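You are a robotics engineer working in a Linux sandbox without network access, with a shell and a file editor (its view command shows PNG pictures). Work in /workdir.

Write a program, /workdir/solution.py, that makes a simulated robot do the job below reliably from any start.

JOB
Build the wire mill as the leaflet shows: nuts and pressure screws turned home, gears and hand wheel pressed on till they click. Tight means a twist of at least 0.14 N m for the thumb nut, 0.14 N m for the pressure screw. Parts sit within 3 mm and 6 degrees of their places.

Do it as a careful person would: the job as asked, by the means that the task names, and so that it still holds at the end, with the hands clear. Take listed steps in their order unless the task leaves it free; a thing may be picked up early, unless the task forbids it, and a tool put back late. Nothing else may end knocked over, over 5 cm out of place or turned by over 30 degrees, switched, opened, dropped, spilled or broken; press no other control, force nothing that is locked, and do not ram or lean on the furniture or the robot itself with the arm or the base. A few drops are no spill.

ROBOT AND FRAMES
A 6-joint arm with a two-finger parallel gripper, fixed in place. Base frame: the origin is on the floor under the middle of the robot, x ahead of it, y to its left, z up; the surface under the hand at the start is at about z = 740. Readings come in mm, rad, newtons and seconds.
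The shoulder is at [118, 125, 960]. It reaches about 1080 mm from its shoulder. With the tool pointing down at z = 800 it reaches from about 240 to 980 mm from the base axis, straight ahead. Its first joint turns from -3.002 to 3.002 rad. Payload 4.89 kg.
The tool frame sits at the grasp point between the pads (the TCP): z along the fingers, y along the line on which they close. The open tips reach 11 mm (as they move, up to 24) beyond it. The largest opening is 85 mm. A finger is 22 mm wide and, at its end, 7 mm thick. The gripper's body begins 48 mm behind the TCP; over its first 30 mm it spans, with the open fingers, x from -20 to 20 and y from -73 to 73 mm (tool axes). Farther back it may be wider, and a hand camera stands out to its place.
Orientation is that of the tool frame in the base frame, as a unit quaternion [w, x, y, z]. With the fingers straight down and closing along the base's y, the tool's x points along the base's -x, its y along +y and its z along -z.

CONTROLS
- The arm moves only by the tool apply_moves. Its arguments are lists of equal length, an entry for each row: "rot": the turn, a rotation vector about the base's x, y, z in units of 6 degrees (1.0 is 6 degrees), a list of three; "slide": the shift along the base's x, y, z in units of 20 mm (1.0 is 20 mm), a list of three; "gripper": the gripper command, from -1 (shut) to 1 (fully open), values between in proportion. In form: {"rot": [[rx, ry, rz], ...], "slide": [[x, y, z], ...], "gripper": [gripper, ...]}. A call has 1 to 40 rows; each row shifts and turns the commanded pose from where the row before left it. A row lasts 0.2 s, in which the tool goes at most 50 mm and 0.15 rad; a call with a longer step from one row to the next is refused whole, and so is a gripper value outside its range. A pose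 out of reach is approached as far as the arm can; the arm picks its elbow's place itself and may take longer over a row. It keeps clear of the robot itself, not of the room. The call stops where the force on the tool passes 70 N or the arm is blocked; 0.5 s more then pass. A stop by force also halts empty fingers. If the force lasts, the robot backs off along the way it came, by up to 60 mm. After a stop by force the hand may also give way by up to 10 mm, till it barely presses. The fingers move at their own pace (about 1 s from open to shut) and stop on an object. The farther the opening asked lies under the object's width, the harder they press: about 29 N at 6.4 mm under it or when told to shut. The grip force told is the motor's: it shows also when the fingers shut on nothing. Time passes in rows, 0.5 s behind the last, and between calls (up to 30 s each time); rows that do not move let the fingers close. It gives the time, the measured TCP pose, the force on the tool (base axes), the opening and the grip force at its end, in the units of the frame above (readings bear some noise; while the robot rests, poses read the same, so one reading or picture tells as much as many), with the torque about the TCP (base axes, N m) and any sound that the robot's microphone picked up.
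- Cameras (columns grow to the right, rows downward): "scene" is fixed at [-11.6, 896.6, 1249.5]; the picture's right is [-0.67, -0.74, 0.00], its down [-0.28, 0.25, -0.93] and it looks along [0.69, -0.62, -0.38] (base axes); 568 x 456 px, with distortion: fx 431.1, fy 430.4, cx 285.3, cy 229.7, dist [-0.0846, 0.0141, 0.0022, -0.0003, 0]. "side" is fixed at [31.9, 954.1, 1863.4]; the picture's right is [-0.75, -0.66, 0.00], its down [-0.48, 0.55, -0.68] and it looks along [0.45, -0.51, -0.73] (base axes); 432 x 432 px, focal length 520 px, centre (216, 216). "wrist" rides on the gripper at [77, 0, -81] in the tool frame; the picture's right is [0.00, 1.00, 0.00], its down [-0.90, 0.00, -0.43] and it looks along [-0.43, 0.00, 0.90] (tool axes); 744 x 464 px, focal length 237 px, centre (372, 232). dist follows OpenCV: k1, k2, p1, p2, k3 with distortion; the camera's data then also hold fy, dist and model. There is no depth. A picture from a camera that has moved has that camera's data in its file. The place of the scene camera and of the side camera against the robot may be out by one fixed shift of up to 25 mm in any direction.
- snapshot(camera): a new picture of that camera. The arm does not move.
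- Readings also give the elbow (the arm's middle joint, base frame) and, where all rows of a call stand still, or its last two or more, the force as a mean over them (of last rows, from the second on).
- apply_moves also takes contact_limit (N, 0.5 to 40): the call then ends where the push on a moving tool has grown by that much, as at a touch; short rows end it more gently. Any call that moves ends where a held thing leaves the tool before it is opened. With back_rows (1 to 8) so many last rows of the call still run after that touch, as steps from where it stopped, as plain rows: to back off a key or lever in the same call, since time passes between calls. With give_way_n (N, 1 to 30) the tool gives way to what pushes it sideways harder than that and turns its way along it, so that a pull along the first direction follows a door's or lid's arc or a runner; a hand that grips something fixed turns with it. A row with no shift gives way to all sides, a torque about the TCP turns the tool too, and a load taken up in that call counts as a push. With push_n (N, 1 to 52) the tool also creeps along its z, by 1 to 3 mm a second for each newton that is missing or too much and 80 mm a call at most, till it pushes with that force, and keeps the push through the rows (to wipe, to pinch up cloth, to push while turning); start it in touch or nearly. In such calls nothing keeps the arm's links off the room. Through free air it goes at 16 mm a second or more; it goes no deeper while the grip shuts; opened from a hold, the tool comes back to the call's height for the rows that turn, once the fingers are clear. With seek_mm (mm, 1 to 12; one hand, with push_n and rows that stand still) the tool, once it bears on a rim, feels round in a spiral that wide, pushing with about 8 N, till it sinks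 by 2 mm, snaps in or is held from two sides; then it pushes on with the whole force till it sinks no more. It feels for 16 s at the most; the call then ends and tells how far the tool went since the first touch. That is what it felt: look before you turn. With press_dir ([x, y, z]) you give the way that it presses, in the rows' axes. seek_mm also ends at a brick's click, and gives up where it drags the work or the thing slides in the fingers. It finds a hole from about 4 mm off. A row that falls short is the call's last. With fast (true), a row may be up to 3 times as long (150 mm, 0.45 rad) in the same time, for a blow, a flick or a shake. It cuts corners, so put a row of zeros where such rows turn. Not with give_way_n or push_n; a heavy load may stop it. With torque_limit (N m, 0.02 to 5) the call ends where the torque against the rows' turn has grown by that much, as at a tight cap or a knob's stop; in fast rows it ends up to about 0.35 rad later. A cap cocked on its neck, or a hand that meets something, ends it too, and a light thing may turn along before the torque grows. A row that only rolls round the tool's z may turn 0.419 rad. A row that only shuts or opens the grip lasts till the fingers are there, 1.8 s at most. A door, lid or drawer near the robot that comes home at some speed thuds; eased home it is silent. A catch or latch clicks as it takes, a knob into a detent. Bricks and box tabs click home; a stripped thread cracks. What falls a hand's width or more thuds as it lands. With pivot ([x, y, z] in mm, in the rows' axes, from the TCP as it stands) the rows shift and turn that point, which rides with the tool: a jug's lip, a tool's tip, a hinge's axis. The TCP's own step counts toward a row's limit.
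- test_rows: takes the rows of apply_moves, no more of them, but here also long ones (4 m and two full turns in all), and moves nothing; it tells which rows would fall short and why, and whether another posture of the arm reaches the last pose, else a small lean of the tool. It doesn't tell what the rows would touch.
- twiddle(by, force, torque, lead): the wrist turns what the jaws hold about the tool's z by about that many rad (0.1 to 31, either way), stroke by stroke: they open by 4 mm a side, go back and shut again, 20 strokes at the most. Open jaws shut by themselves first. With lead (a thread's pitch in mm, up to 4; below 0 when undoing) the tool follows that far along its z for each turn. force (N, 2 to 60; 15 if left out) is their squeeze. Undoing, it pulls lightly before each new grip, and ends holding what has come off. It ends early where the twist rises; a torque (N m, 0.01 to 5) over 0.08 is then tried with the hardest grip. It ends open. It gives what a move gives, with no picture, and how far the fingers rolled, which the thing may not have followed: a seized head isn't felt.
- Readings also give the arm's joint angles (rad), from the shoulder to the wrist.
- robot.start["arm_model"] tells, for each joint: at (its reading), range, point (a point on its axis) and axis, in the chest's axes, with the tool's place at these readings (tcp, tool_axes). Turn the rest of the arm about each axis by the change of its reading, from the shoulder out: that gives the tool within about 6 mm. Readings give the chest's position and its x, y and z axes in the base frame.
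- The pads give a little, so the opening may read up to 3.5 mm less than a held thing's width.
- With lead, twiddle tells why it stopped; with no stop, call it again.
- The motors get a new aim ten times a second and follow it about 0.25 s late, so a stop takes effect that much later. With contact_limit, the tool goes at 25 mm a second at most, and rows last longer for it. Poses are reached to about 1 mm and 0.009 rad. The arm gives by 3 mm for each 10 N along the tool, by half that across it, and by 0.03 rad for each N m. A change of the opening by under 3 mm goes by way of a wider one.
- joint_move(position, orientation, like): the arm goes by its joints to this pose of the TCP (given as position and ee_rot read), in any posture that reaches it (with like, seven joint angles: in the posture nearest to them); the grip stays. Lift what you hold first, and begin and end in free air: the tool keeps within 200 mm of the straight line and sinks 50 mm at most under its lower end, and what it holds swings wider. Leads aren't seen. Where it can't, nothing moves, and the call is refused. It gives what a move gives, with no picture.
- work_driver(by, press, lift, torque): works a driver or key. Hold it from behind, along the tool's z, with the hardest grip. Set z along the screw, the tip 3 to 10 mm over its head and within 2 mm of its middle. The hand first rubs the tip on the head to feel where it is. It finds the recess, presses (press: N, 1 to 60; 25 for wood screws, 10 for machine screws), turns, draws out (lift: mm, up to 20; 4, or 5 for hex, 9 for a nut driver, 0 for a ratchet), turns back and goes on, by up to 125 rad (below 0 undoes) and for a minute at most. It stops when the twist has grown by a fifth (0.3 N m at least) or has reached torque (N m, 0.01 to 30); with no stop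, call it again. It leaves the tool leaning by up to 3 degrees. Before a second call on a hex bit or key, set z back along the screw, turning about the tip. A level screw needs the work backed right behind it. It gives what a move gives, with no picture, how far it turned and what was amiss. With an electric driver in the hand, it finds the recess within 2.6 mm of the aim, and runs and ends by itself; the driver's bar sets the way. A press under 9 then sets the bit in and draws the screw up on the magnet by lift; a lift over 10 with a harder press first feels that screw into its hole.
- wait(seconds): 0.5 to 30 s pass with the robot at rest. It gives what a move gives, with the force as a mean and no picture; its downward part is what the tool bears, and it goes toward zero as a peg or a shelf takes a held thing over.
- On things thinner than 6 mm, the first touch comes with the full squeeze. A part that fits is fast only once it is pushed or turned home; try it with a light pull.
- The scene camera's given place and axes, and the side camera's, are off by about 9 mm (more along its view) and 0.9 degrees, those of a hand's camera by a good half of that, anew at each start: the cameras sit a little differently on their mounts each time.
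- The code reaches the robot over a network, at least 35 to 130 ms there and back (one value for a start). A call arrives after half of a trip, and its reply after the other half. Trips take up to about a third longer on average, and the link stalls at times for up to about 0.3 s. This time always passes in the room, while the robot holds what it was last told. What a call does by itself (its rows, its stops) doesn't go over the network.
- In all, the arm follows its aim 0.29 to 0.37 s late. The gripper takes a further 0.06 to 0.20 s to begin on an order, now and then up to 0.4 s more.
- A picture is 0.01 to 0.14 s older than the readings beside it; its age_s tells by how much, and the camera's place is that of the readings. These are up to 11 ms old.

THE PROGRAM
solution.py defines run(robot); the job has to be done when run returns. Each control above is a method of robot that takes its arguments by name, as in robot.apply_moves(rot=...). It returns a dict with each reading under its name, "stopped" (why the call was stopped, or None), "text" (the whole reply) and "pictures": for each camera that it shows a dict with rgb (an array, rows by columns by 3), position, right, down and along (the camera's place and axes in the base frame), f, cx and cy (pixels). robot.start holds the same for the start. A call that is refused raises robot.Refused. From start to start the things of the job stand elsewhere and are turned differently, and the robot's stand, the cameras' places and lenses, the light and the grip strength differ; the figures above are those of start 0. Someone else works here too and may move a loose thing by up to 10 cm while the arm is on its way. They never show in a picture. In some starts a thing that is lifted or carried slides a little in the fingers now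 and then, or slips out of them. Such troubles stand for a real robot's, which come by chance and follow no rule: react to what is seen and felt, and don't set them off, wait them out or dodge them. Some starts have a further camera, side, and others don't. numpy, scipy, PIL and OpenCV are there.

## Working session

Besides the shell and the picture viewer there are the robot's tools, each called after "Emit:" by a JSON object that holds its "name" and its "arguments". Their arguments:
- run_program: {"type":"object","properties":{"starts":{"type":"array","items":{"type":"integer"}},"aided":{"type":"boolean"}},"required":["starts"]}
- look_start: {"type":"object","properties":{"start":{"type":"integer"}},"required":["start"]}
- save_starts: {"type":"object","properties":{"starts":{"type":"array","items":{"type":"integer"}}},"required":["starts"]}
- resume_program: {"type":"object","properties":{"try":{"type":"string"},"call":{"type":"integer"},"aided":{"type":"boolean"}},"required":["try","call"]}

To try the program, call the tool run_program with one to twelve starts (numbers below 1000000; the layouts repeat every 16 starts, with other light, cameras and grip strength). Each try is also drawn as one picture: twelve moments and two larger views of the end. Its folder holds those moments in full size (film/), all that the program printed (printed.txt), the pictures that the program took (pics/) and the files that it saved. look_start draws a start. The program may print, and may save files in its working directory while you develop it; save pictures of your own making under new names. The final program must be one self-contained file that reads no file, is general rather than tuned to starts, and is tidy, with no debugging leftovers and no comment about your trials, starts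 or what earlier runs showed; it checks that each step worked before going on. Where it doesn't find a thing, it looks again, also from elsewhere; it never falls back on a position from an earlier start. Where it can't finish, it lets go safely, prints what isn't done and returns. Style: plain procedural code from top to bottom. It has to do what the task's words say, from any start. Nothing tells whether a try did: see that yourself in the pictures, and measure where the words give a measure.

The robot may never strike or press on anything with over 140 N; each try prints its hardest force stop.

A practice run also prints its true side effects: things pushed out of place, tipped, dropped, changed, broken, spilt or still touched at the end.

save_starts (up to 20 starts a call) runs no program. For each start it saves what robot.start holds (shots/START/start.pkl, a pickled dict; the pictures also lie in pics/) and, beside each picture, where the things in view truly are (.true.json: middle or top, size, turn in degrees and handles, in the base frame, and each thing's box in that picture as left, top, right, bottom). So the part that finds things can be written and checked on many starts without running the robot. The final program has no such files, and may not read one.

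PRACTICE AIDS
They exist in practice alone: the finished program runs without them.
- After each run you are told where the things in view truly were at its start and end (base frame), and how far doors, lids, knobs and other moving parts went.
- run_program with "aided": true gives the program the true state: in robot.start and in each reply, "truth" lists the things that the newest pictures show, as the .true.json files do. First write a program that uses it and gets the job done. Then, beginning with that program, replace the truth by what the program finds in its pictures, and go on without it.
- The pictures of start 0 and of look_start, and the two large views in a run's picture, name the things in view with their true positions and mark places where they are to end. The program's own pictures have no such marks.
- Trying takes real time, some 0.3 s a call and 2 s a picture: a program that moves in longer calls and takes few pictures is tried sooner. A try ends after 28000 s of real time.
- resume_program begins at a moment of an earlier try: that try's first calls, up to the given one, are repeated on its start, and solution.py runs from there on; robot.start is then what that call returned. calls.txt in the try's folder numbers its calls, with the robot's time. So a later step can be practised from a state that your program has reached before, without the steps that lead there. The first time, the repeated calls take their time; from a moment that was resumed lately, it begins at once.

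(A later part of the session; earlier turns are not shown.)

```bash
cd /workdir; mkdir -p tmp; python3 -c "
import cv2
a=cv2.imread('shots/0/pics/000_scene.png')[130:420,60:420]
cv2.imwrite('tmp/a.png',cv2.resize(a,None,fx=3.5,fy=3.5,interpolation=cv2.INTER_CUBIC))
a=cv2.imread('shots/13/pics/000_wrist.png')
cv2.imwrite('tmp/b.png',cv2.resize(a,None,fx=2,fy=2,interpolation=cv2.INTER_CUBIC))
"
```

```text
(no output)
```

View /workdir/tmp/a.png

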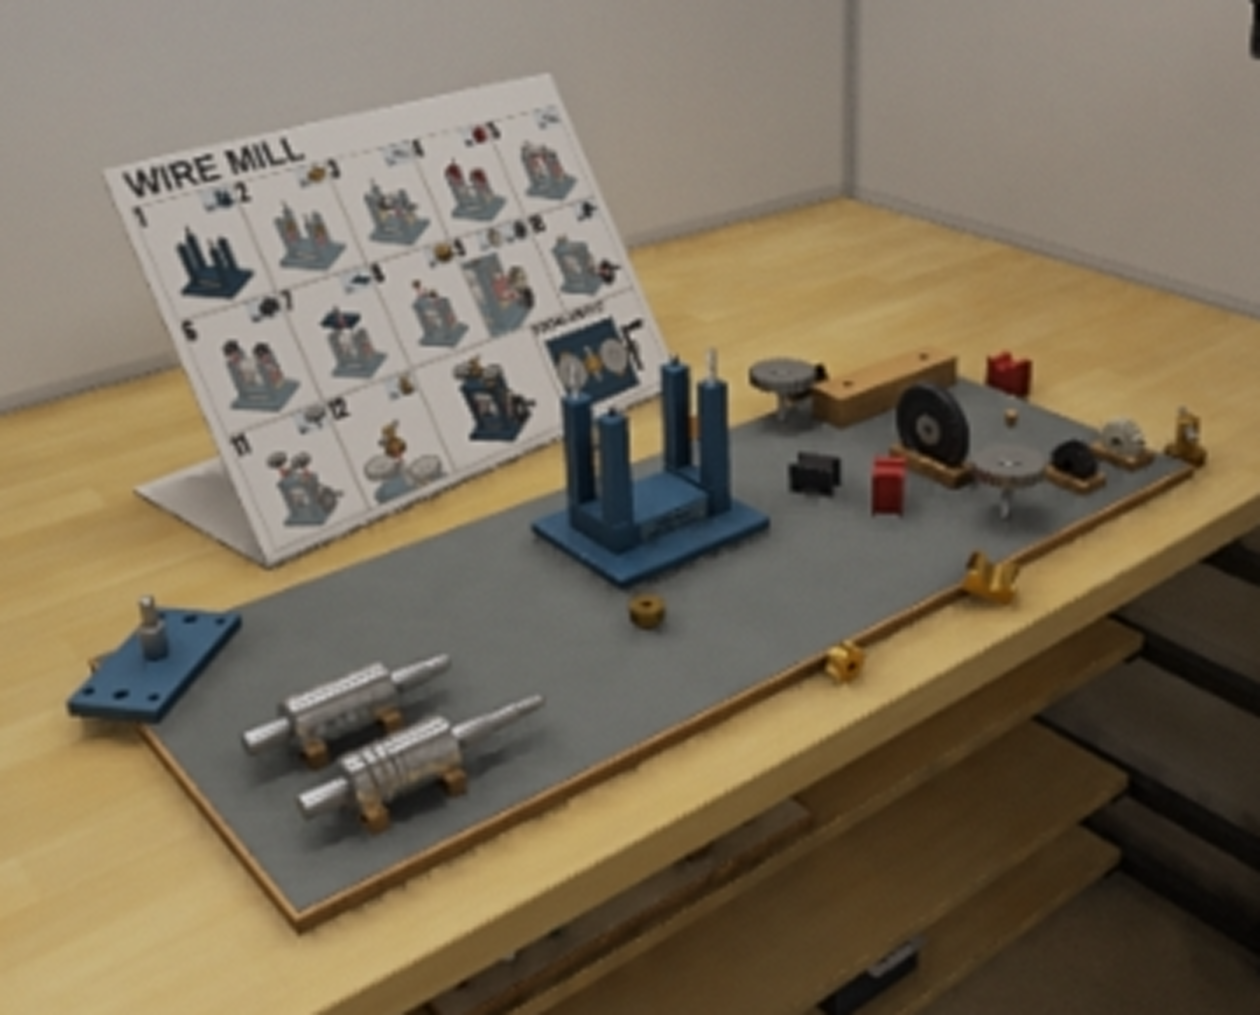

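View /workdir/tmp/b.png

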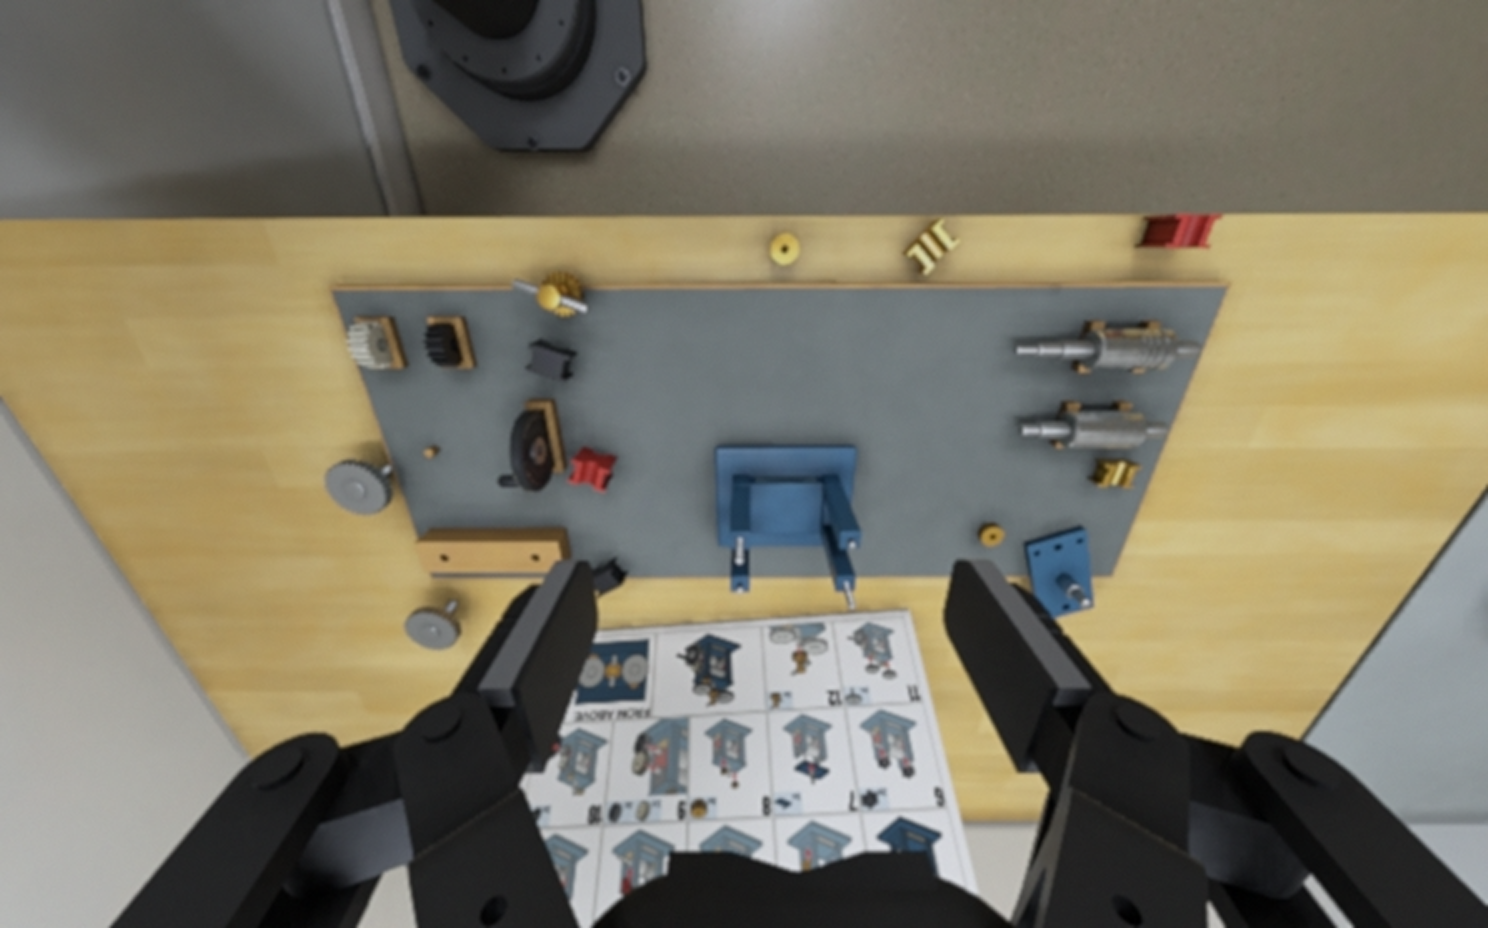

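Emit:
{"name": "look_start", "arguments": {"start": 13}}

```text
time_s: 0.0
position: [470.9, 418.5, 1084.1]
ee_rot: [0.0, 0.0, 1.0, 0.0]
contact_force: [-0.2, 0.3, -0.4]
ft_torque: [-0.02, 0.0, 0.01]
finger_gap: 85.2
grip_force: 0.0
joint angles: [0.564, 0.195, 0.0, 1.506, 1.702, 1.571, 0.564]
elbow: [126.9, 50.2, 1377.2]
chest position: [-0.0, -0.1, 959.9]
chest axes: [[1.0, 0.0, 0.0], [0.0, 1.0, 0.0], [0.0, 0.0, 1.0]]
pictures: runs/002_start13/pics/000_scene.png, runs/002_start13/pics/000_wrist.png, runs/002_start13/pics/000_side.png
```

View /workdir/runs/002_start13/pics/000_wrist.png

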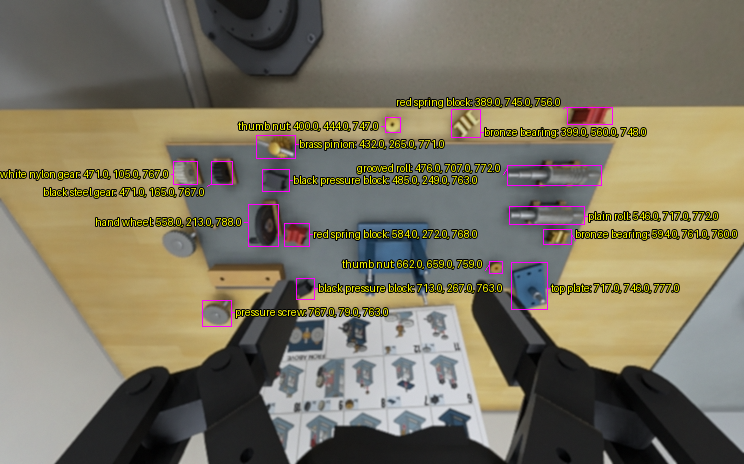

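```bash
cd /workdir; ls -R runs; python3 -c "
import cv2,numpy as np
ims=[cv2.imread(f'shots/{s}/pics/000_wrist.png') for s in range(16)]
print([i.shape for i in ims])
ims=[cv2.resize(i,(496,310),interpolation=cv2.INTER_AREA) for i in ims]
cv2.imwrite('tmp/a.png',np.vstack([np.hstack(ims[i*4:i*4+4]) for i in range(4)]))
ims=[cv2.imread(f'shots/{s}/pics/000_scene.png') for s in range(16)]
print([i.shape for i in ims])
ims=[cv2.resize(i,(480,386),interpolation=cv2.INTER_AREA) for i in ims]
cv2.imwrite('tmp/b.png',np.vstack([np.hstack(ims[i*4:i*4+4]) for i in range(4)]))
"; for s in 0 1 2 3 4 5 6 7 8 9 10 11 12 13 14 15; do cat shots/$s/pics/000_wrist.json; echo; done
```

```text
runs:
002_start13

runs/002_start13:
pics

runs/002_start13/pics:
000_scene.json
000_scene.png
000_side.json
000_side.png
000_wrist.json
000_wrist.png
[(464, 744, 3), (464, 744, 3), (464, 744, 3), (464, 744, 3), (464, 744, 3), (464, 744, 3), (464, 744, 3), (464, 744, 3), (464, 744, 3), (464, 744, 3), (464, 744, 3), (464, 744, 3), (464, 744, 3), (464, 744, 3), (464, 744, 3), (464, 744, 3)]
[(456, 568, 3), (456, 568, 3), (456, 568, 3), (456, 568, 3), (456, 568, 3), (456, 568, 3), (456, 568, 3), (456, 568, 3), (456, 568, 3), (456, 568, 3), (456, 568, 3), (456, 568, 3), (456, 568, 3), (456, 568, 3), (456, 568, 3), (456, 568, 3)]
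{"position": [477.9, -80.2, 1163.2], "right": [0.0002, 1.0, -0.0007], "down": [0.9028, 0.0002, 0.4301], "along": [0.4301, -0.0008, -0.9028], "f": 237.1, "cx": 372.0, "cy": 232.0, "age_s": 0.02}
{"position": [461.4, 97.5, 1111.3], "right": [0.0003, 1.0, -0.0007], "down": [0.9033, 0.0001, 0.429], "along": [0.429, -0.0008, -0.9033], "f": 237.1, "cx": 372.0, "cy": 232.0, "age_s": 0.028}
{"position": [455.4, 176.0, 1116.8], "right": [-0.0005, 1.0, -0.0], "down": [0.9031, 0.0005, 0.4295], "along": [0.4295, 0.0003, -0.9031], "f": 237.1, "cx": 372.0, "cy": 232.0, "age_s": 0.015}
{"position": [158.6, 525.8, 1147.5], "right": [0.0007, 1.0, 0.0004], "down": [0.903, -0.0009, 0.4296], "along": [0.4296, 0.0, -0.903], "f": 237.1, "cx": 372.0, "cy": 232.0, "age_s": 0.04}
{"position": [475.6, 94.2, 1114.0], "right": [-0.0016, 1.0, -0.001], "down": [0.9029, 0.0018, 0.4298], "along": [0.4298, -0.0002, -0.9029], "f": 237.1, "cx": 372.0, "cy": 232.0, "age_s": 0.037}
{"position": [335.4, 251.3, 1126.5], "right": [-0.0014, 1.0, -0.0003], "down": [0.9026, 0.0014, 0.4304], "along": [0.4304, 0.0003, -0.9026], "f": 237.1, "cx": 372.0, "cy": 232.0, "age_s": 0.026}
{"position": [98.5, 407.5, 1152.8], "right": [0.001, 1.0, -0.0004], "down": [0.9021, -0.0007, 0.4315], "along": [0.4315, -0.0008, -0.9021], "f": 237.1, "cx": 372.0, "cy": 232.0, "age_s": 0.045}
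{"position": [442.7, 162.4, 1127.4], "right": [0.0005, 1.0, -0.0005], "down": [0.9029, -0.0003, 0.4298], "along": [0.4298, -0.0006, -0.9029], "f": 237.1, "cx": 372.0, "cy": 232.0, "age_s": 0.042}
{"position": [452.6, -70.5, 1101.3], "right": [-0.0026, 1.0, -0.0001], "down": [0.9027, 0.0024, 0.4303], "along": [0.4303, 0.001, -0.9027], "f": 237.1, "cx": 372.0, "cy": 232.0, "age_s": 0.018}
{"position": [482.1, 41.7, 1118.3], "right": [-0.0001, 1.0, -0.0003], "down": [0.9028, 0.0002, 0.4301], "along": [0.4301, -0.0002, -0.9028], "f": 237.1, "cx": 372.0, "cy": 232.0, "age_s": 0.035}
{"position": [558.6, -110.7, 1144.5], "right": [-0.0002, 1.0, -0.0008], "down": [0.903, 0.0005, 0.4297], "along": [0.4297, -0.0007, -0.903], "f": 237.1, "cx": 372.0, "cy": 232.0, "age_s": 0.035}
{"position": [239.9, 498.6, 1149.5], "right": [-0.0005, 1.0, 0.0004], "down": [0.9027, 0.0003, 0.4303], "along": [0.4303, 0.0006, -0.9027], "f": 237.1, "cx": 372.0, "cy": 232.0, "age_s": 0.111}
{"position": [255.7, -326.5, 1176.8], "right": [-0.0006, 1.0, -0.0011], "down": [0.9033, 0.001, 0.429], "along": [0.429, -0.0008, -0.9033], "f": 237.1, "cx": 372.0, "cy": 232.0, "age_s": 0.029}
{"position": [393.9, 418.3, 1165.3], "right": [0.0003, 1.0, -0.0008], "down": [0.9024, 0.0001, 0.4309], "along": [0.4309, -0.0008, -0.9024], "f": 237.1, "cx": 372.0, "cy": 232.0, "age_s": 0.047}
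{"position": [354.6, 448.6, 1169.8], "right": [-0.0011, 1.0, 0.0005], "down": [0.9029, 0.0008, 0.4298], "along": [0.4298, 0.0009, -0.9029], "f": 237.1, "cx": 372.0, "cy": 232.0, "age_s": 0.049}
{"position": [255.7, 300.2, 1166.5], "right": [0.0004, 1.0, 0.0007], "down": [0.903, -0.0007, 0.4296], "along": [0.4296, 0.0004, -0.903], "f": 237.1, "cx": 372.0, "cy": 232.0, "age_s": 0.035}
```

View /workdir/tmp/a.png

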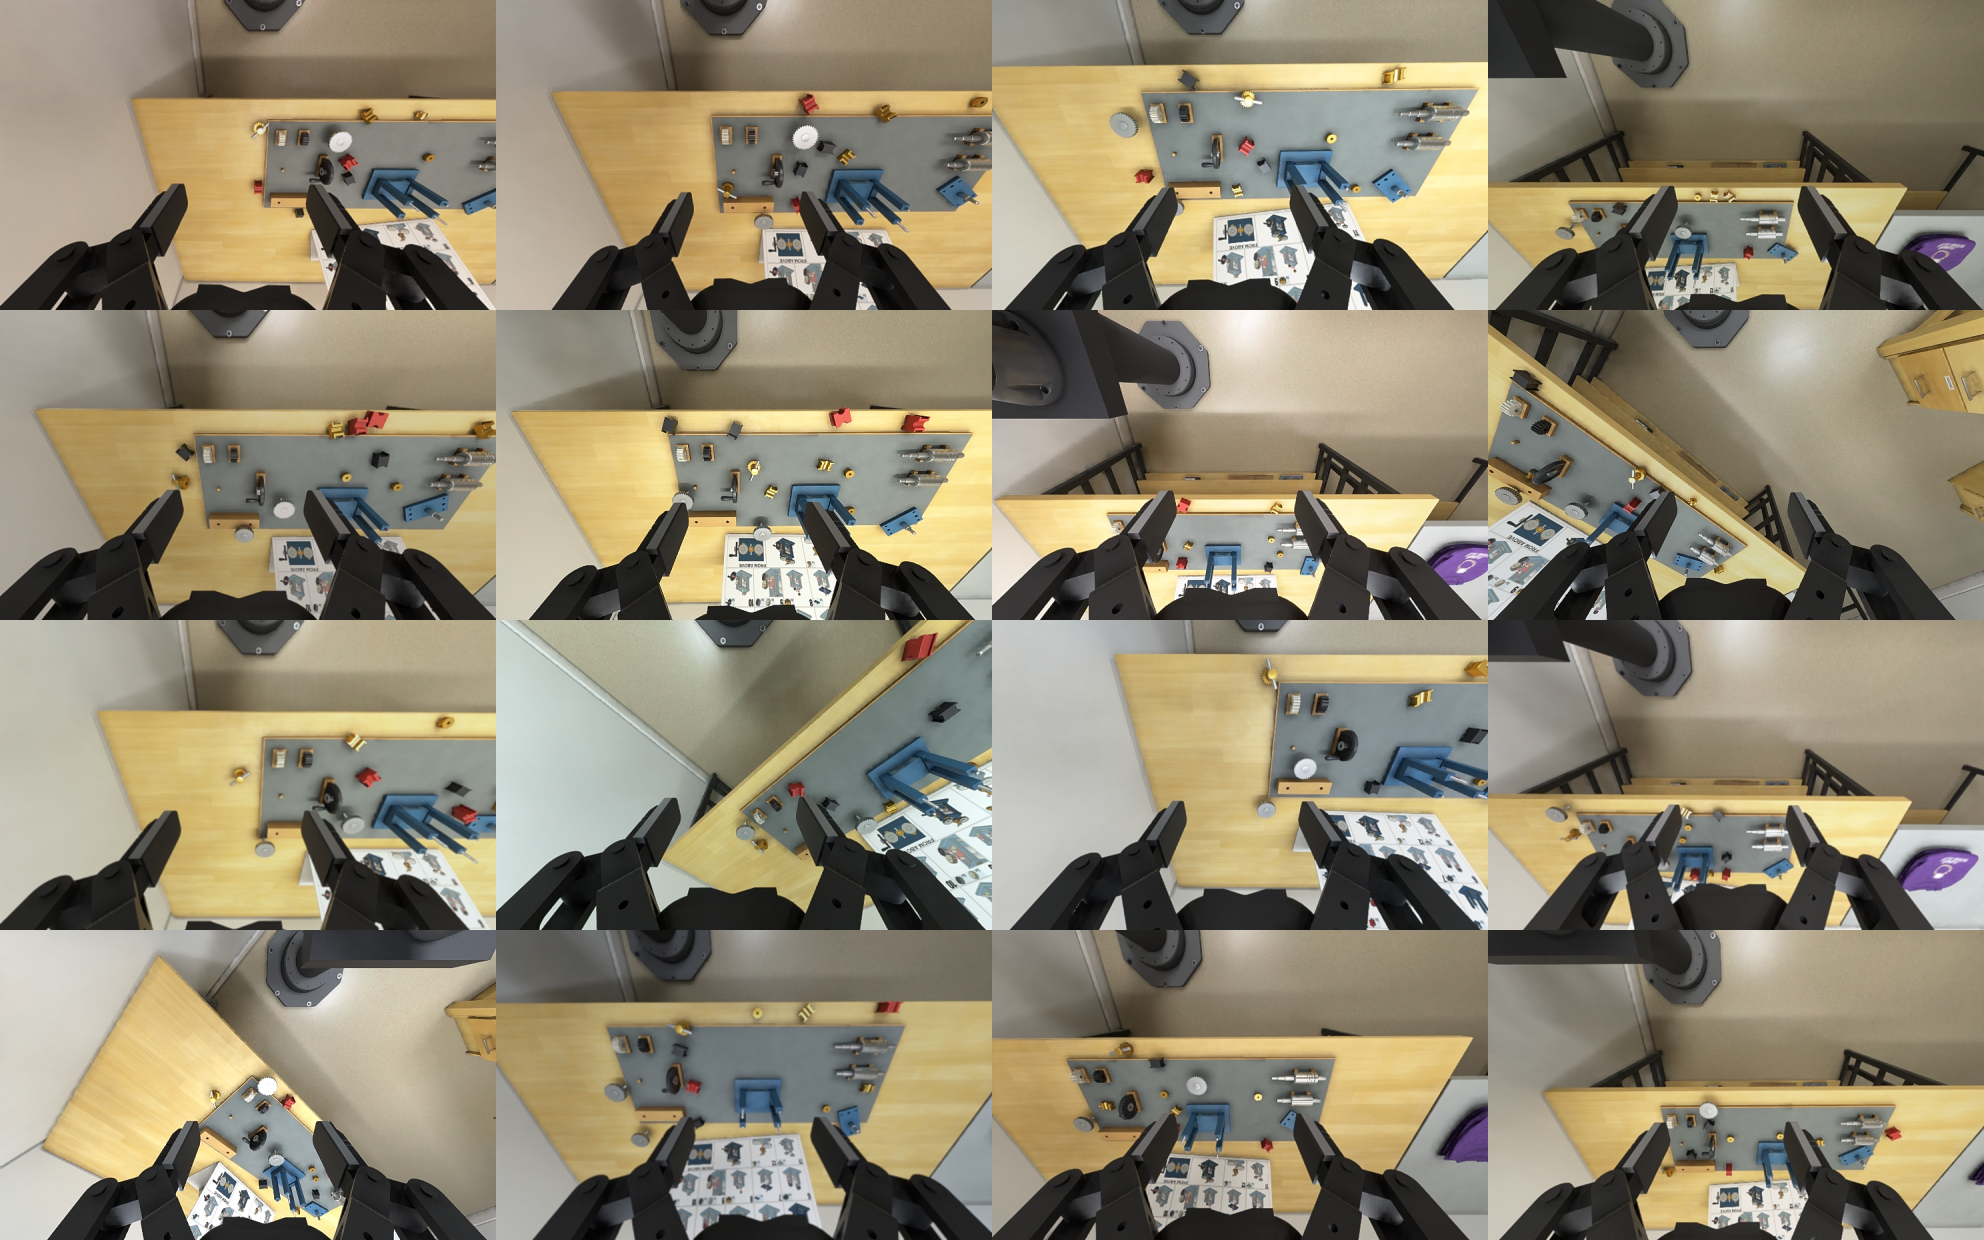

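View /workdir/tmp/b.png

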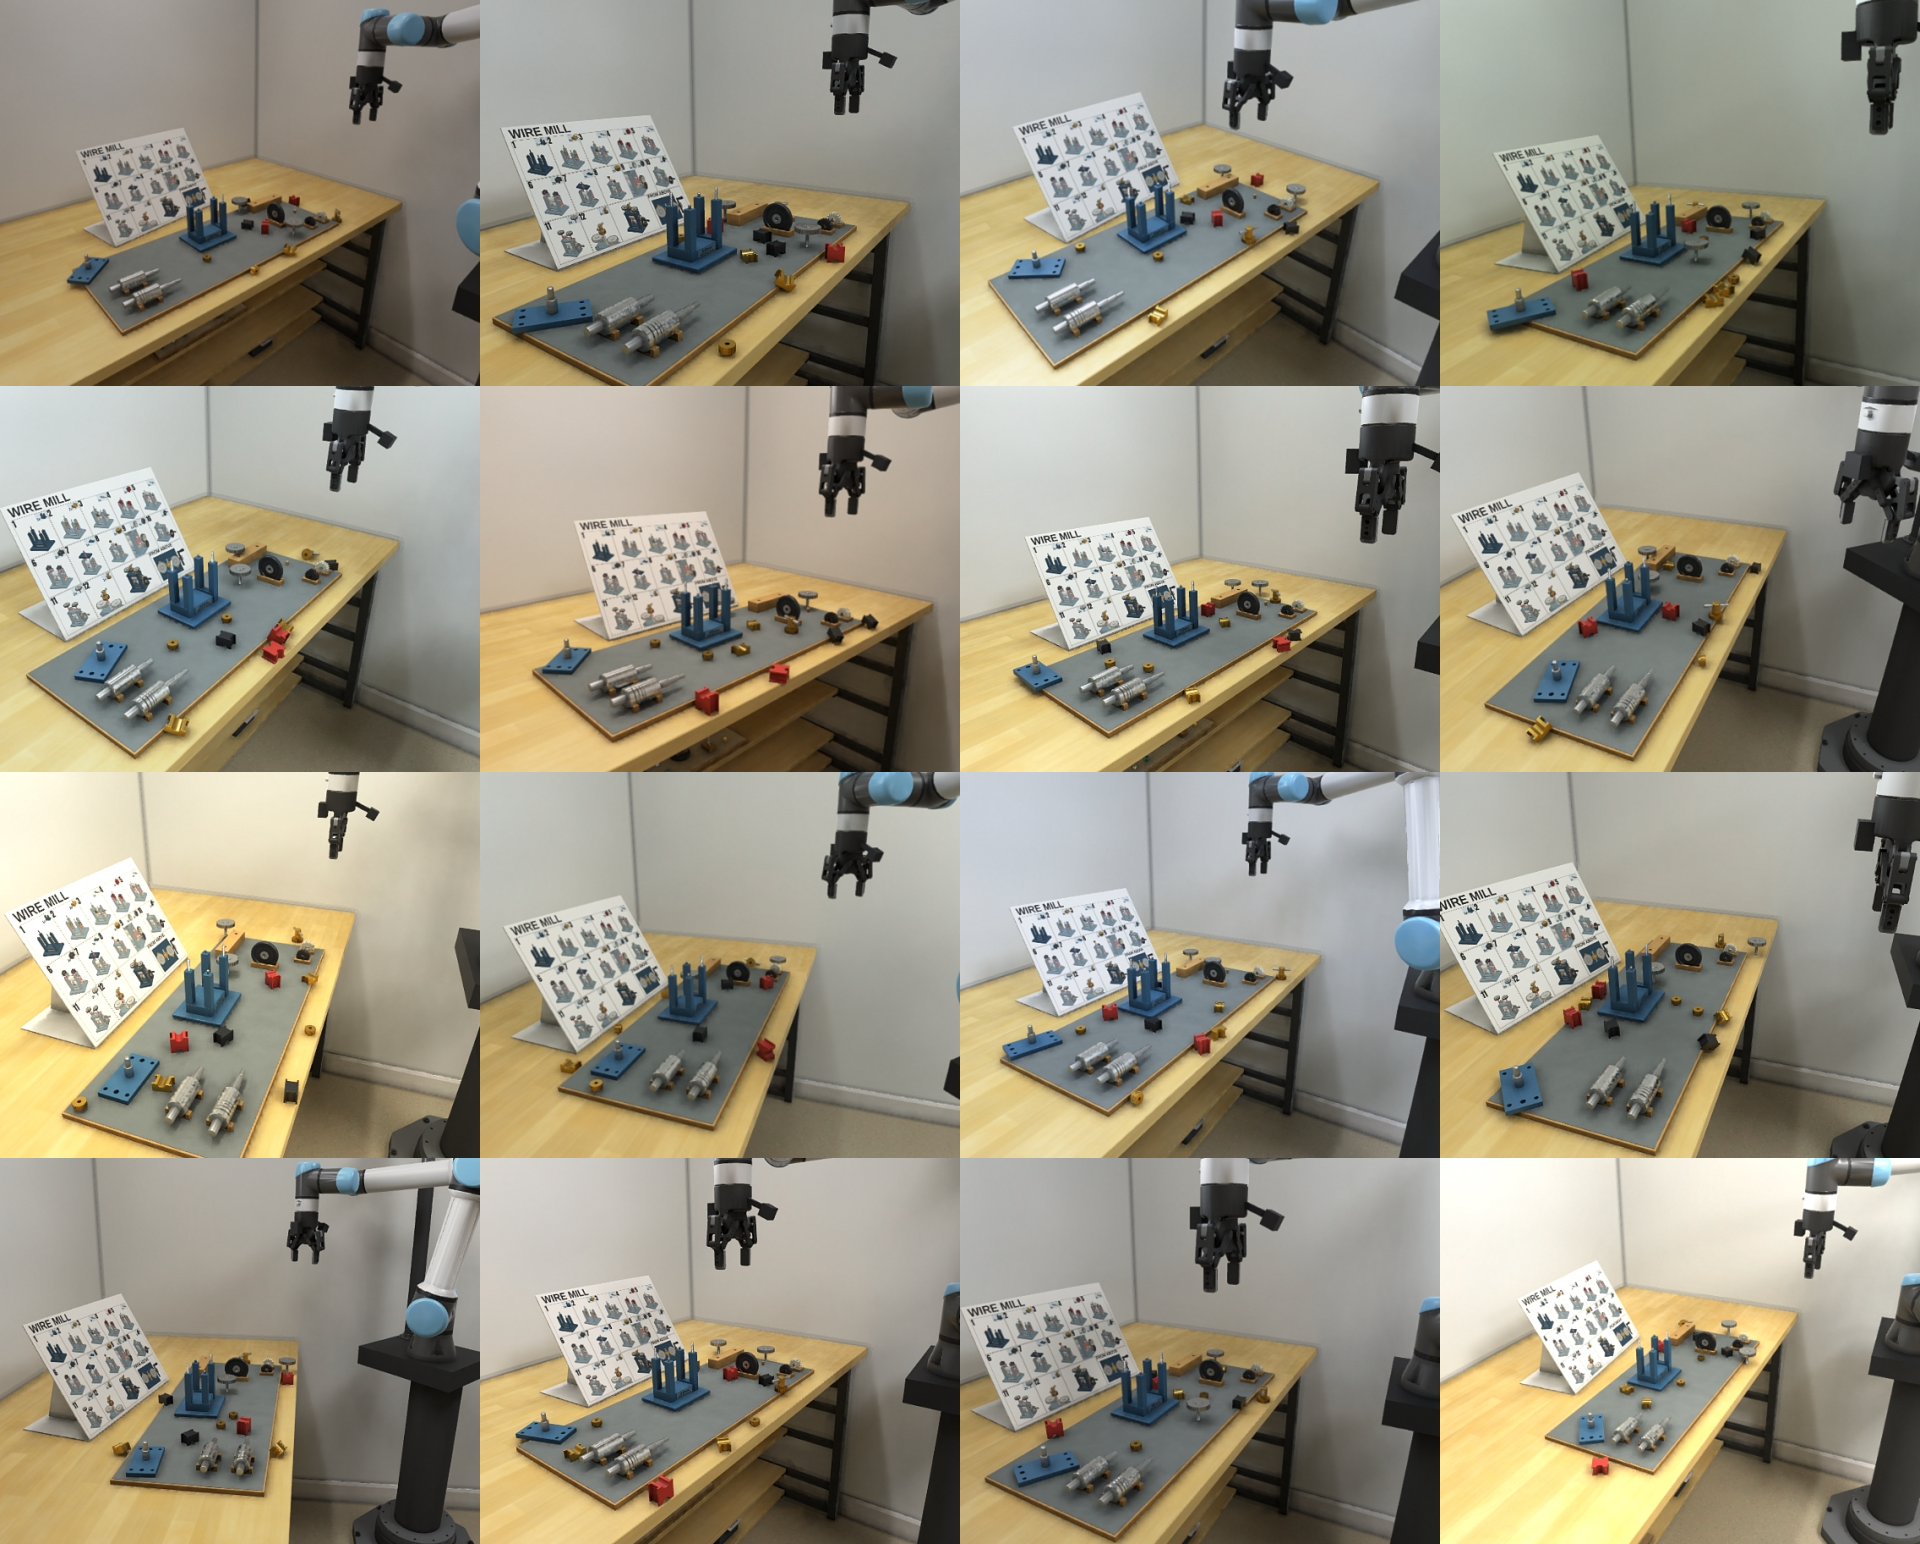

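```bash
cd /workdir; cat > geo.py <<'EOF'
import numpy as np, cv2, json, pickle
def load(png):
    d=json.load(open(png[:-4]+'.json'))
    for k in ('position','right','down','along'): d[k]=np.array(d[k],float)
    d['rgb']=cv2.imread(png)[:,:,::-1].copy()
    return d
def ray(p,u,v):
    if 'dist' in p and p['dist'] is not None:
        K=np.array([[p['f'],0,p['cx']],[0,p.get('fy',p['f']),p['cy']],[0,0,1]])
        x,y=cv2.undistortPoints(np.array([[[u,v]]],float),K,np.array(p['dist'],float))[0,0]
    else: x,y=(u-p['cx'])/p['f'],(v-p['cy'])/p['f']
    d=p['along']+x*p['right']+y*p['down']
    return d/np.linalg.norm(d)
def onz(p,u,v,z):
    d=ray(p,u,v); return p['position']+d*(z-p['position'][2])/d[2]
def tri(obs):
    A=np.zeros((3,3));b=np.zeros(3)
    for p,u,v in obs:
        d=ray(p,u,v);M=np.eye(3)-np.outer(d,d);A+=M;b+=M@p['position']
    return np.linalg.solve(A,b)
def proj(p,X):
    d=np.asarray(X,float)-p['position']
    z=d@p['along']
    return np.stack([p['cx']+p['f']*(d@p['right'])/z,p['cy']+p['f']*(d@p['down'])/z],-1)
EOF
python3 -c "
import cv2
a=cv2.imread('shots/2/pics/000_scene.png');b=cv2.imread('shots/2/pics/000_wrist.png')
import numpy as np
c=np.zeros((464,744+568,3),np.uint8);c[:,:744]=b;c[:456,744:]=a
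cv2.imwrite('tmp/a.png',c)"
```

```text
(no output)
```

View /workdir/tmp/a.png

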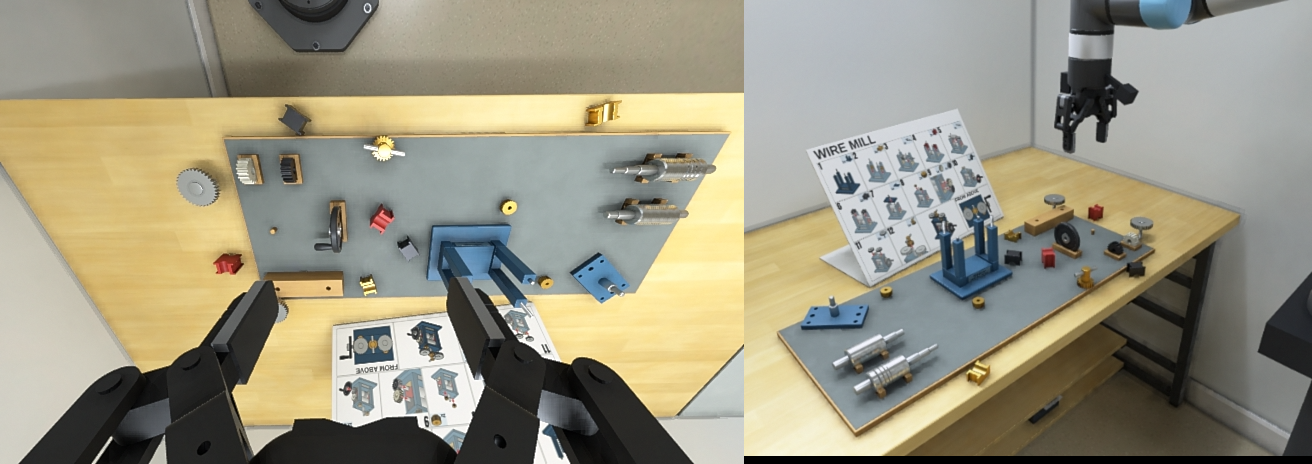

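```bash
cd /workdir; python3 -c "
from geo import *
np.set_printoptions(precision=1,suppress=True)
w=load('shots/2/pics/000_wrist.png');s=load('shots/2/pics/000_scene.png')
for uv in [(226,137),(729,132),(257,298),(634,293)]: print('board',onz(w,*uv,752))
for uv in [(432,226),(510,226),(427,280)]: print('frame',onz(w,*uv,760))
print('leaf',onz(w,333,325,740),onz(w,533,304,740), onz(s,868-744,288,740),onz(s,1003-744,218,740))
for z in (900,950,1000): print(z,onz(s,807-744,150,z),onz(s,957-744,109,z))
print('edge',onz(w,0,100,740),onz(w,743,89,740))
"
```

```text
board [478.5 -32.9 752. ]
board [471.5 682.6 752. ]
board [772.5 -49.6 752. ]
board [759.8 684.8 752. ]
frame [614.1 274.9 760. ]
frame [614.  403.3 760. ]
frame [723.  277.6 760. ]
leaf [857.4  91.9 740. ] [798.4 507.4 740. ] [785.4 535.  740. ] [833.3 134.3 740. ]
900 [1237.   441.7  900. ] [1306.7  -90.1  900. ]
950 [1074.6  497.4  950. ] [1135.3   34.9  950. ]
1000 [ 912.3  553.1 1000. ] [ 963.9  159.9 1000. ]
edge [ 431.5 -341.6  740. ] [417.8 683.3 740. ]
```

```bash
cd /workdir; cat > xlib.py <<'EOF'
import numpy as np
from scipy.spatial.transform import Rotation as Rot
np.set_printoptions(precision=2,suppress=True,linewidth=160)
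DOWN=np.diag([-1.,1,-1])
def Rz(a): return Rot.from_rotvec([0,0,np.radians(a)]).as_matrix()
def Ry(a): return Rot.from_rotvec([0,np.radians(a),0]).as_matrix()
def Rx(a): return Rot.from_rotvec([np.radians(a),0,0]).as_matrix()
def qR(q): return Rot.from_quat([q[1],q[2],q[3],q[0]]).as_matrix()
class A: pass
def init(robot):
    A.robot=robot; A.r=robot.start; A.g=A.r['finger_gap']; A.p=np.array(A.r['position']); A.R=qR(A.r['ee_rot'])
def sync():
    A.p=np.array(A.r['position']); A.R=qR(A.r['ee_rot'])
def show(tag=''):
    r=A.r
    print(tag,'t',r['time_s'],'p',r['position'],'F',r['contact_force'],'T',r['ft_torque'],'gap',r['finger_gap'],r['grip_force'],'stop',r['stopped'])
def go(p=None,R=None,g=None,step=35,rstep=0.13,hold=0,**kw):
    p=A.p if p is None else np.array(p,float); R=A.R if R is None else R
    if g is not None: A.g=g
    d=p-A.p; rv=Rot.from_matrix(R@A.R.T).as_rotvec()
    n=int(max(1,np.ceil(np.linalg.norm(d)/step),np.ceil(np.linalg.norm(rv)/rstep)))
    rows=[(d/n,rv/n)]*n+[(d*0,rv*0)]*hold
    for i in range(0,len(rows),40):
        c=rows[i:i+40]
        A.r=A.robot.apply_moves(slide=[(x[0]/20).tolist() for x in c],rot=[(x[1]/np.radians(6)).tolist() for x in c],gripper=[float(np.clip(A.g/42.5-1,-1,1))]*len(c),**kw)
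        if A.r['stopped']:
            sync(); return A.r
    A.p=p;A.R=R
    return A.r
def snap(c='wrist'):
    r=A.robot.snapshot(camera=c); return r['pictures'][c]
EOF
cat > solution.py <<'EOF'
import sys,os,time
print(os.getcwd(), os.listdir('.'), __file__)
sys.path.insert(0,'/workdir')
from xlib import *
def run(robot):
    init(robot)
    r=go([600,300,1080],DOWN); print(r['text']); print(r.keys(), r['pictures'].keys())
    go(R=Rz(90)@DOWN); show(); print(A.r['joint angles'])
    go(R=Rz(175)@DOWN); show(); print(A.r['joint angles'])
    yaw=6.5
    B=Rz(yaw); o=np.array([812,325,740.]); up=B@np.array([.5,0,.866]); n=B@np.array([-.866,0,.5]); lat=B@np.array([0,1,0.])
    R=B@Ry(-35)@Rz(180)@DOWN
    go([760,300,1080],R); show()
    for h in (200,120,40):
        ls=(-160,-80,0,80,160) if h!=120 else (160,80,0,-80,-160)
        for l in ls:
            d=55 if h>50 else 65
            if h==40 and abs(l)<100: hh=70
            else: hh=h
            go(o+up*hh+lat*l+n*d,R,hold=2,step=20); show(); snap()
    go(A.p+[0,0,200])
EOF
```

```text
(no output)
```

Emit:
{"name": "run_program", "arguments": {"starts": [2]}}

```text
start 2: the program ran to its end; ended at 43 s after 35 calls; force stops 0; side effects: none; picture: runs/003_start2/film.png
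truly, at the start (base frame, mm): bronze bearing middle [451.0, 511.0, 748.0], turned -162.0 degrees; bronze bearing middle [735.0, 176.0, 760.0], turned -74.0 degrees; red spring block middle [598.0, 199.0, 768.0], turned -125.0 degrees; red spring block middle [686.0, -72.0, 756.0], turned 177.0 degrees; black pressure block middle [455.0, 79.0, 751.0], turned -36.0 degrees; black pressure block middle [657.0, 246.0, 763.0], turned -56.0 degrees; grooved roll middle [526.0, 607.0, 772.0], turned 0.0 degrees; plain roll middle [596.0, 617.0, 772.0], turned 0.0 degrees; top plate middle [733.0, 615.0, 777.0], turned -131.0 degrees; brass pinion middle [493.0, 201.0, 771.0], turned 169.0 degrees; black steel gear middle [521.0, 65.0, 767.0], turned 0.0 degrees; white nylon gear middle [521.0, 5.0, 767.0], turned 0.0 degrees; hand wheel middle [608.0, 113.0, 788.0], turned 180.0 degrees; thumb nut middle [584.0, 402.0, 759.0], turned -115.0 degrees; pressure screw middle [763.0, 4.0, 775.0], turned -53.0 degrees; thumb nut middle [735.0, 509.0, 759.0], turned 71.0 degrees
truly, at the end (base frame, mm): bronze bearing middle [451.0, 511.0, 748.0], turned -162.0 degrees; bronze bearing middle [735.0, 176.0, 760.0], turned -74.0 degrees; red spring block middle [598.0, 199.0, 768.0], turned -125.0 degrees; red spring block middle [686.0, -72.0, 756.0], turned 177.0 degrees; black pressure block middle [455.0, 79.0, 751.0], turned -36.0 degrees; black pressure block middle [657.0, 246.0, 763.0], turned -56.0 degrees; grooved roll middle [526.0, 607.0, 772.0], turned 0.0 degrees; plain roll middle [596.0, 617.0, 772.0], turned 0.0 degrees; top plate middle [733.0, 615.0, 777.0], turned -131.0 degrees; brass pinion middle [493.0, 201.0, 771.0], turned 169.0 degrees; black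 steel gear middle [521.0, 65.0, 767.0], turned 0.0 degrees; white nylon gear middle [521.0, 5.0, 767.0], turned 0.0 degrees; hand wheel middle [608.0, 113.0, 788.0], turned 180.0 degrees; thumb nut middle [584.0, 402.0, 759.0], turned -115.0 degrees; pressure screw middle [763.0, 4.0, 775.0], turned -53.0 degrees; thumb nut middle [735.0, 509.0, 759.0], turned 71.0 degrees
e_s: 1.8
position: [598.7, 301.9, 1080.1]
ee_rot: [0.0, 0.0, 1.0, -0.001]
contact_force: [0.1, 0.1, 0.4]
ft_torque: [0.01, -0.03, 0.0]
finger_gap: 85.3
grip_force: 0.0
joint angles: [0.293, 0.272, 0.0, 1.419, 1.689, 1.573, 0.293]
elbow: [168.0, 38.5, 1368.1]
joints allow a turn about the tool's z of: [2.618, -3.316]
chest position: [-0.1, 0.1, 960.1]
chest axes: [[1.0, 0.0001, 0.0], [-0.0001, 1.0, 0.0], [0.0, 0.0, 1.0]]
dict_keys(['stopped', 'text', 'time_s', 'position', 'ee_rot', 'contact_force', 'ft_torque', 'finger_gap', 'grip_force', 'joint angles', 'elbow', "joints allow a turn about the tool's z of", 'chest position', 'chest axes', 'pictures']) dict_keys([])
 t 5.1 p [599.2, 300.5, 1079.5] F [0.4, 0.7, -0.5] T [0.04, 0.01, 0.0] gap 85.3 0.0 stop None
[0.29, 0.271, 0.0, 1.422, 1.691, 1.569, -1.278]
 t 8.2 p [599.5, 300.4, 1079.3] F [-0.8, 0.9, -0.3] T [0.01, 0.0, -0.01] gap 85.3 0.0 stop None
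[0.29, 0.272, 0.0, 1.421, 1.689, 1.574, -2.766]
 t 9.9 p [760.6, 301.2, 1079.1] F [0.0, 0.3, -0.3] T [0.01, 0.01, -0.02] gap 85.3 0.0 stop None
 t 11.4 p [794.4, 265.4, 1038.7] F [0.2, -0.5, 0.6] T [0.0, -0.04, 0.0] gap 85.3 0.1 stop None
 t 13.6 p [786.5, 344.9, 1037.5] F [-0.2, -0.1, -0.5] T [0.02, 0.0, 0.0] gap 85.3 0.1 stop None
 t 15.6 p [776.9, 423.3, 1038.7] F [0.2, -0.1, 0.2] T [-0.02, 0.01, 0.02] gap 85.3 0.1 stop None
 t 17.5 p [768.2, 505.2, 1038.5] F [0.2, 0.3, -0.1] T [-0.01, 0.01, 0.02] gap 85.3 0.1 stop None
 t 19.8 p [759.2, 584.4, 1039.0] F [-0.2, 0.2, 0.3] T [-0.01, 0.03, -0.01] gap 85.3 0.0 stop None
 t 21.7 p [718.5, 581.7, 970.1] F [-0.9, 0.5, 0.7] T [-0.02, -0.01, -0.02] gap 85.3 0.1 stop None
 t 23.9 p [726.0, 497.8, 971.7] F [-0.3, 0.5, -0.7] T [-0.02, 0.0, 0.02] gap 85.3 0.1 stop None
 t 25.8 p [736.8, 418.5, 970.2] F [-0.3, -0.1, 0.8] T [0.06, 0.0, -0.02] gap 85.3 0.1 stop None
 t 28.0 p [746.1, 340.0, 968.5] F [-0.5, -0.1, 0.3] T [-0.01, -0.02, 0.01] gap 85.3 0.0 stop None
 t 29.9 p [754.3, 261.4, 970.0] F [0.4, -0.4, 0.5] T [-0.02, -0.04, 0.03] gap 85.3 0.0 stop None
 t 32.1 p [706.3, 252.3, 904.7] F [0.2, 0.1, 0.4] T [0.0, -0.01, -0.04] gap 85.3 0.0 stop None
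 t 34.3 p [712.8, 335.7, 931.7] F [-0.3, -0.3, -0.2] T [0.01, -0.01, 0.04] gap 85.3 0.0 stop None
 t 36.4 p [703.2, 414.3, 931.0] F [0.4, -0.2, -0.2] T [0.0, 0.01, 0.0] gap 85.3 0.0 stop None
 t 38.6 p [694.6, 494.0, 932.0] F [-0.4, -0.1, 0.2] T [0.03, -0.02, 0.0] gap 85.3 0.0 stop None
 t 40.7 p [669.6, 572.6, 905.2] F [-0.1, 0.6, 0.5] T [0.01, 0.0, 0.03] gap 85.3 0.2 stop None
```

```bash
cd /workdir; ls runs/003_start2 runs/003_start2/pics | head -60 | tr '\n' ' '; head -c 600 runs/003_start2/printed.txt; head -12 runs/003_start2/calls.txt | cut -c1-400
```

```text
runs/003_start2: calls.txt film film.png pics printed.txt solution.py  runs/003_start2/pics: 000_scene.json 000_scene.png 000_side.json 000_side.png 000_wrist.json 000_wrist.png 008_wrist.json 008_wrist.png 010_wrist.json 010_wrist.png 012_wrist.json 012_wrist.png 015_wrist.json 015_wrist.png 017_wrist.json 017_wrist.png 019_wrist.json 019_wrist.png 022_wrist.json 022_wrist.png 024_wrist.json 024_wrist.png 026_wrist.json 026_wrist.png 029_wrist.json 029_wrist.png 031_wrist.json 031_wrist.png 033_wrist.json 033_wrist.png 036_wrist.json 036_wrist.png 038_wrist.json 038_wrist.png 040_wrist.json 040_wrist.png /workdir/runs/003_start2 ['.link', 'solution.py', 'printed.txt', 'pics'] solution.py
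time_s: 1.8
position: [598.7, 301.9, 1080.1]
ee_rot: [0.0, 0.0, 1.0, -0.001]
contact_force: [0.1, 0.1, 0.4]
ft_torque: [0.01, -0.03, 0.0]
finger_gap: 85.3
grip_force: 0.0
joint angles: [0.293, 0.272, 0.0, 1.419, 1.689, 1.573, 0.293]
elbow: [168.0, 38.5, 1368.1]
joints allow a turn about the tool's z of: [2.618, -3.316]
chest position: [-0.1, 0.1, 960.1]
chest axes: [[1.0, 0.0001, 0.0], [-0.0001, 1.0, 0.0], [0.0, 0.0, 1.0]]
dict_keys(['stopped', 'text', 'time_s', 'position', 'ee_rot', 'contact_force', 'ft_torqu1 1.8 s apply_moves
2 5.1 s apply_moves
3 8.2 s apply_moves
4 9.9 s apply_moves
5 11.4 s apply_moves
6 11.5 s snapshot
7 13.6 s apply_moves
8 13.7 s snapshot
9 15.6 s apply_moves
10 15.6 s snapshot
11 17.5 s apply_moves
12 17.6 s snapshot
```

View /workdir/runs/003_start2/film.png

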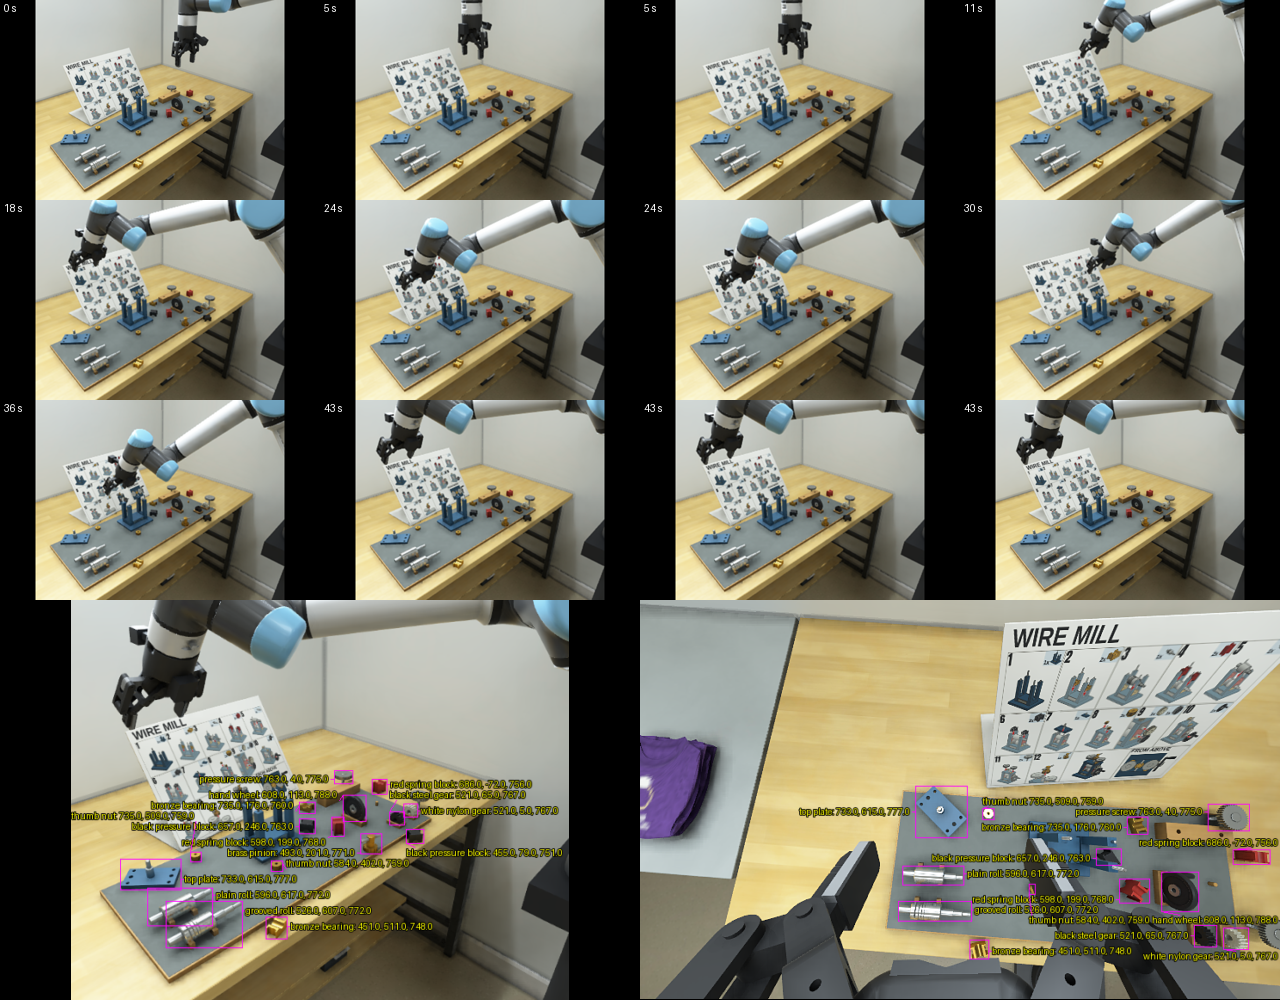

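```bash
cd /workdir; python3 -c "
import cv2,numpy as np
ims=[cv2.imread(f'runs/003_start2/pics/{s:03d}_wrist.png') for s in (22,26,33,36)]
cv2.imwrite('tmp/a.png',np.vstack([np.hstack(ims[i*2:i*2+2]) for i in range(2)]))"
```

```text
(no output)
```

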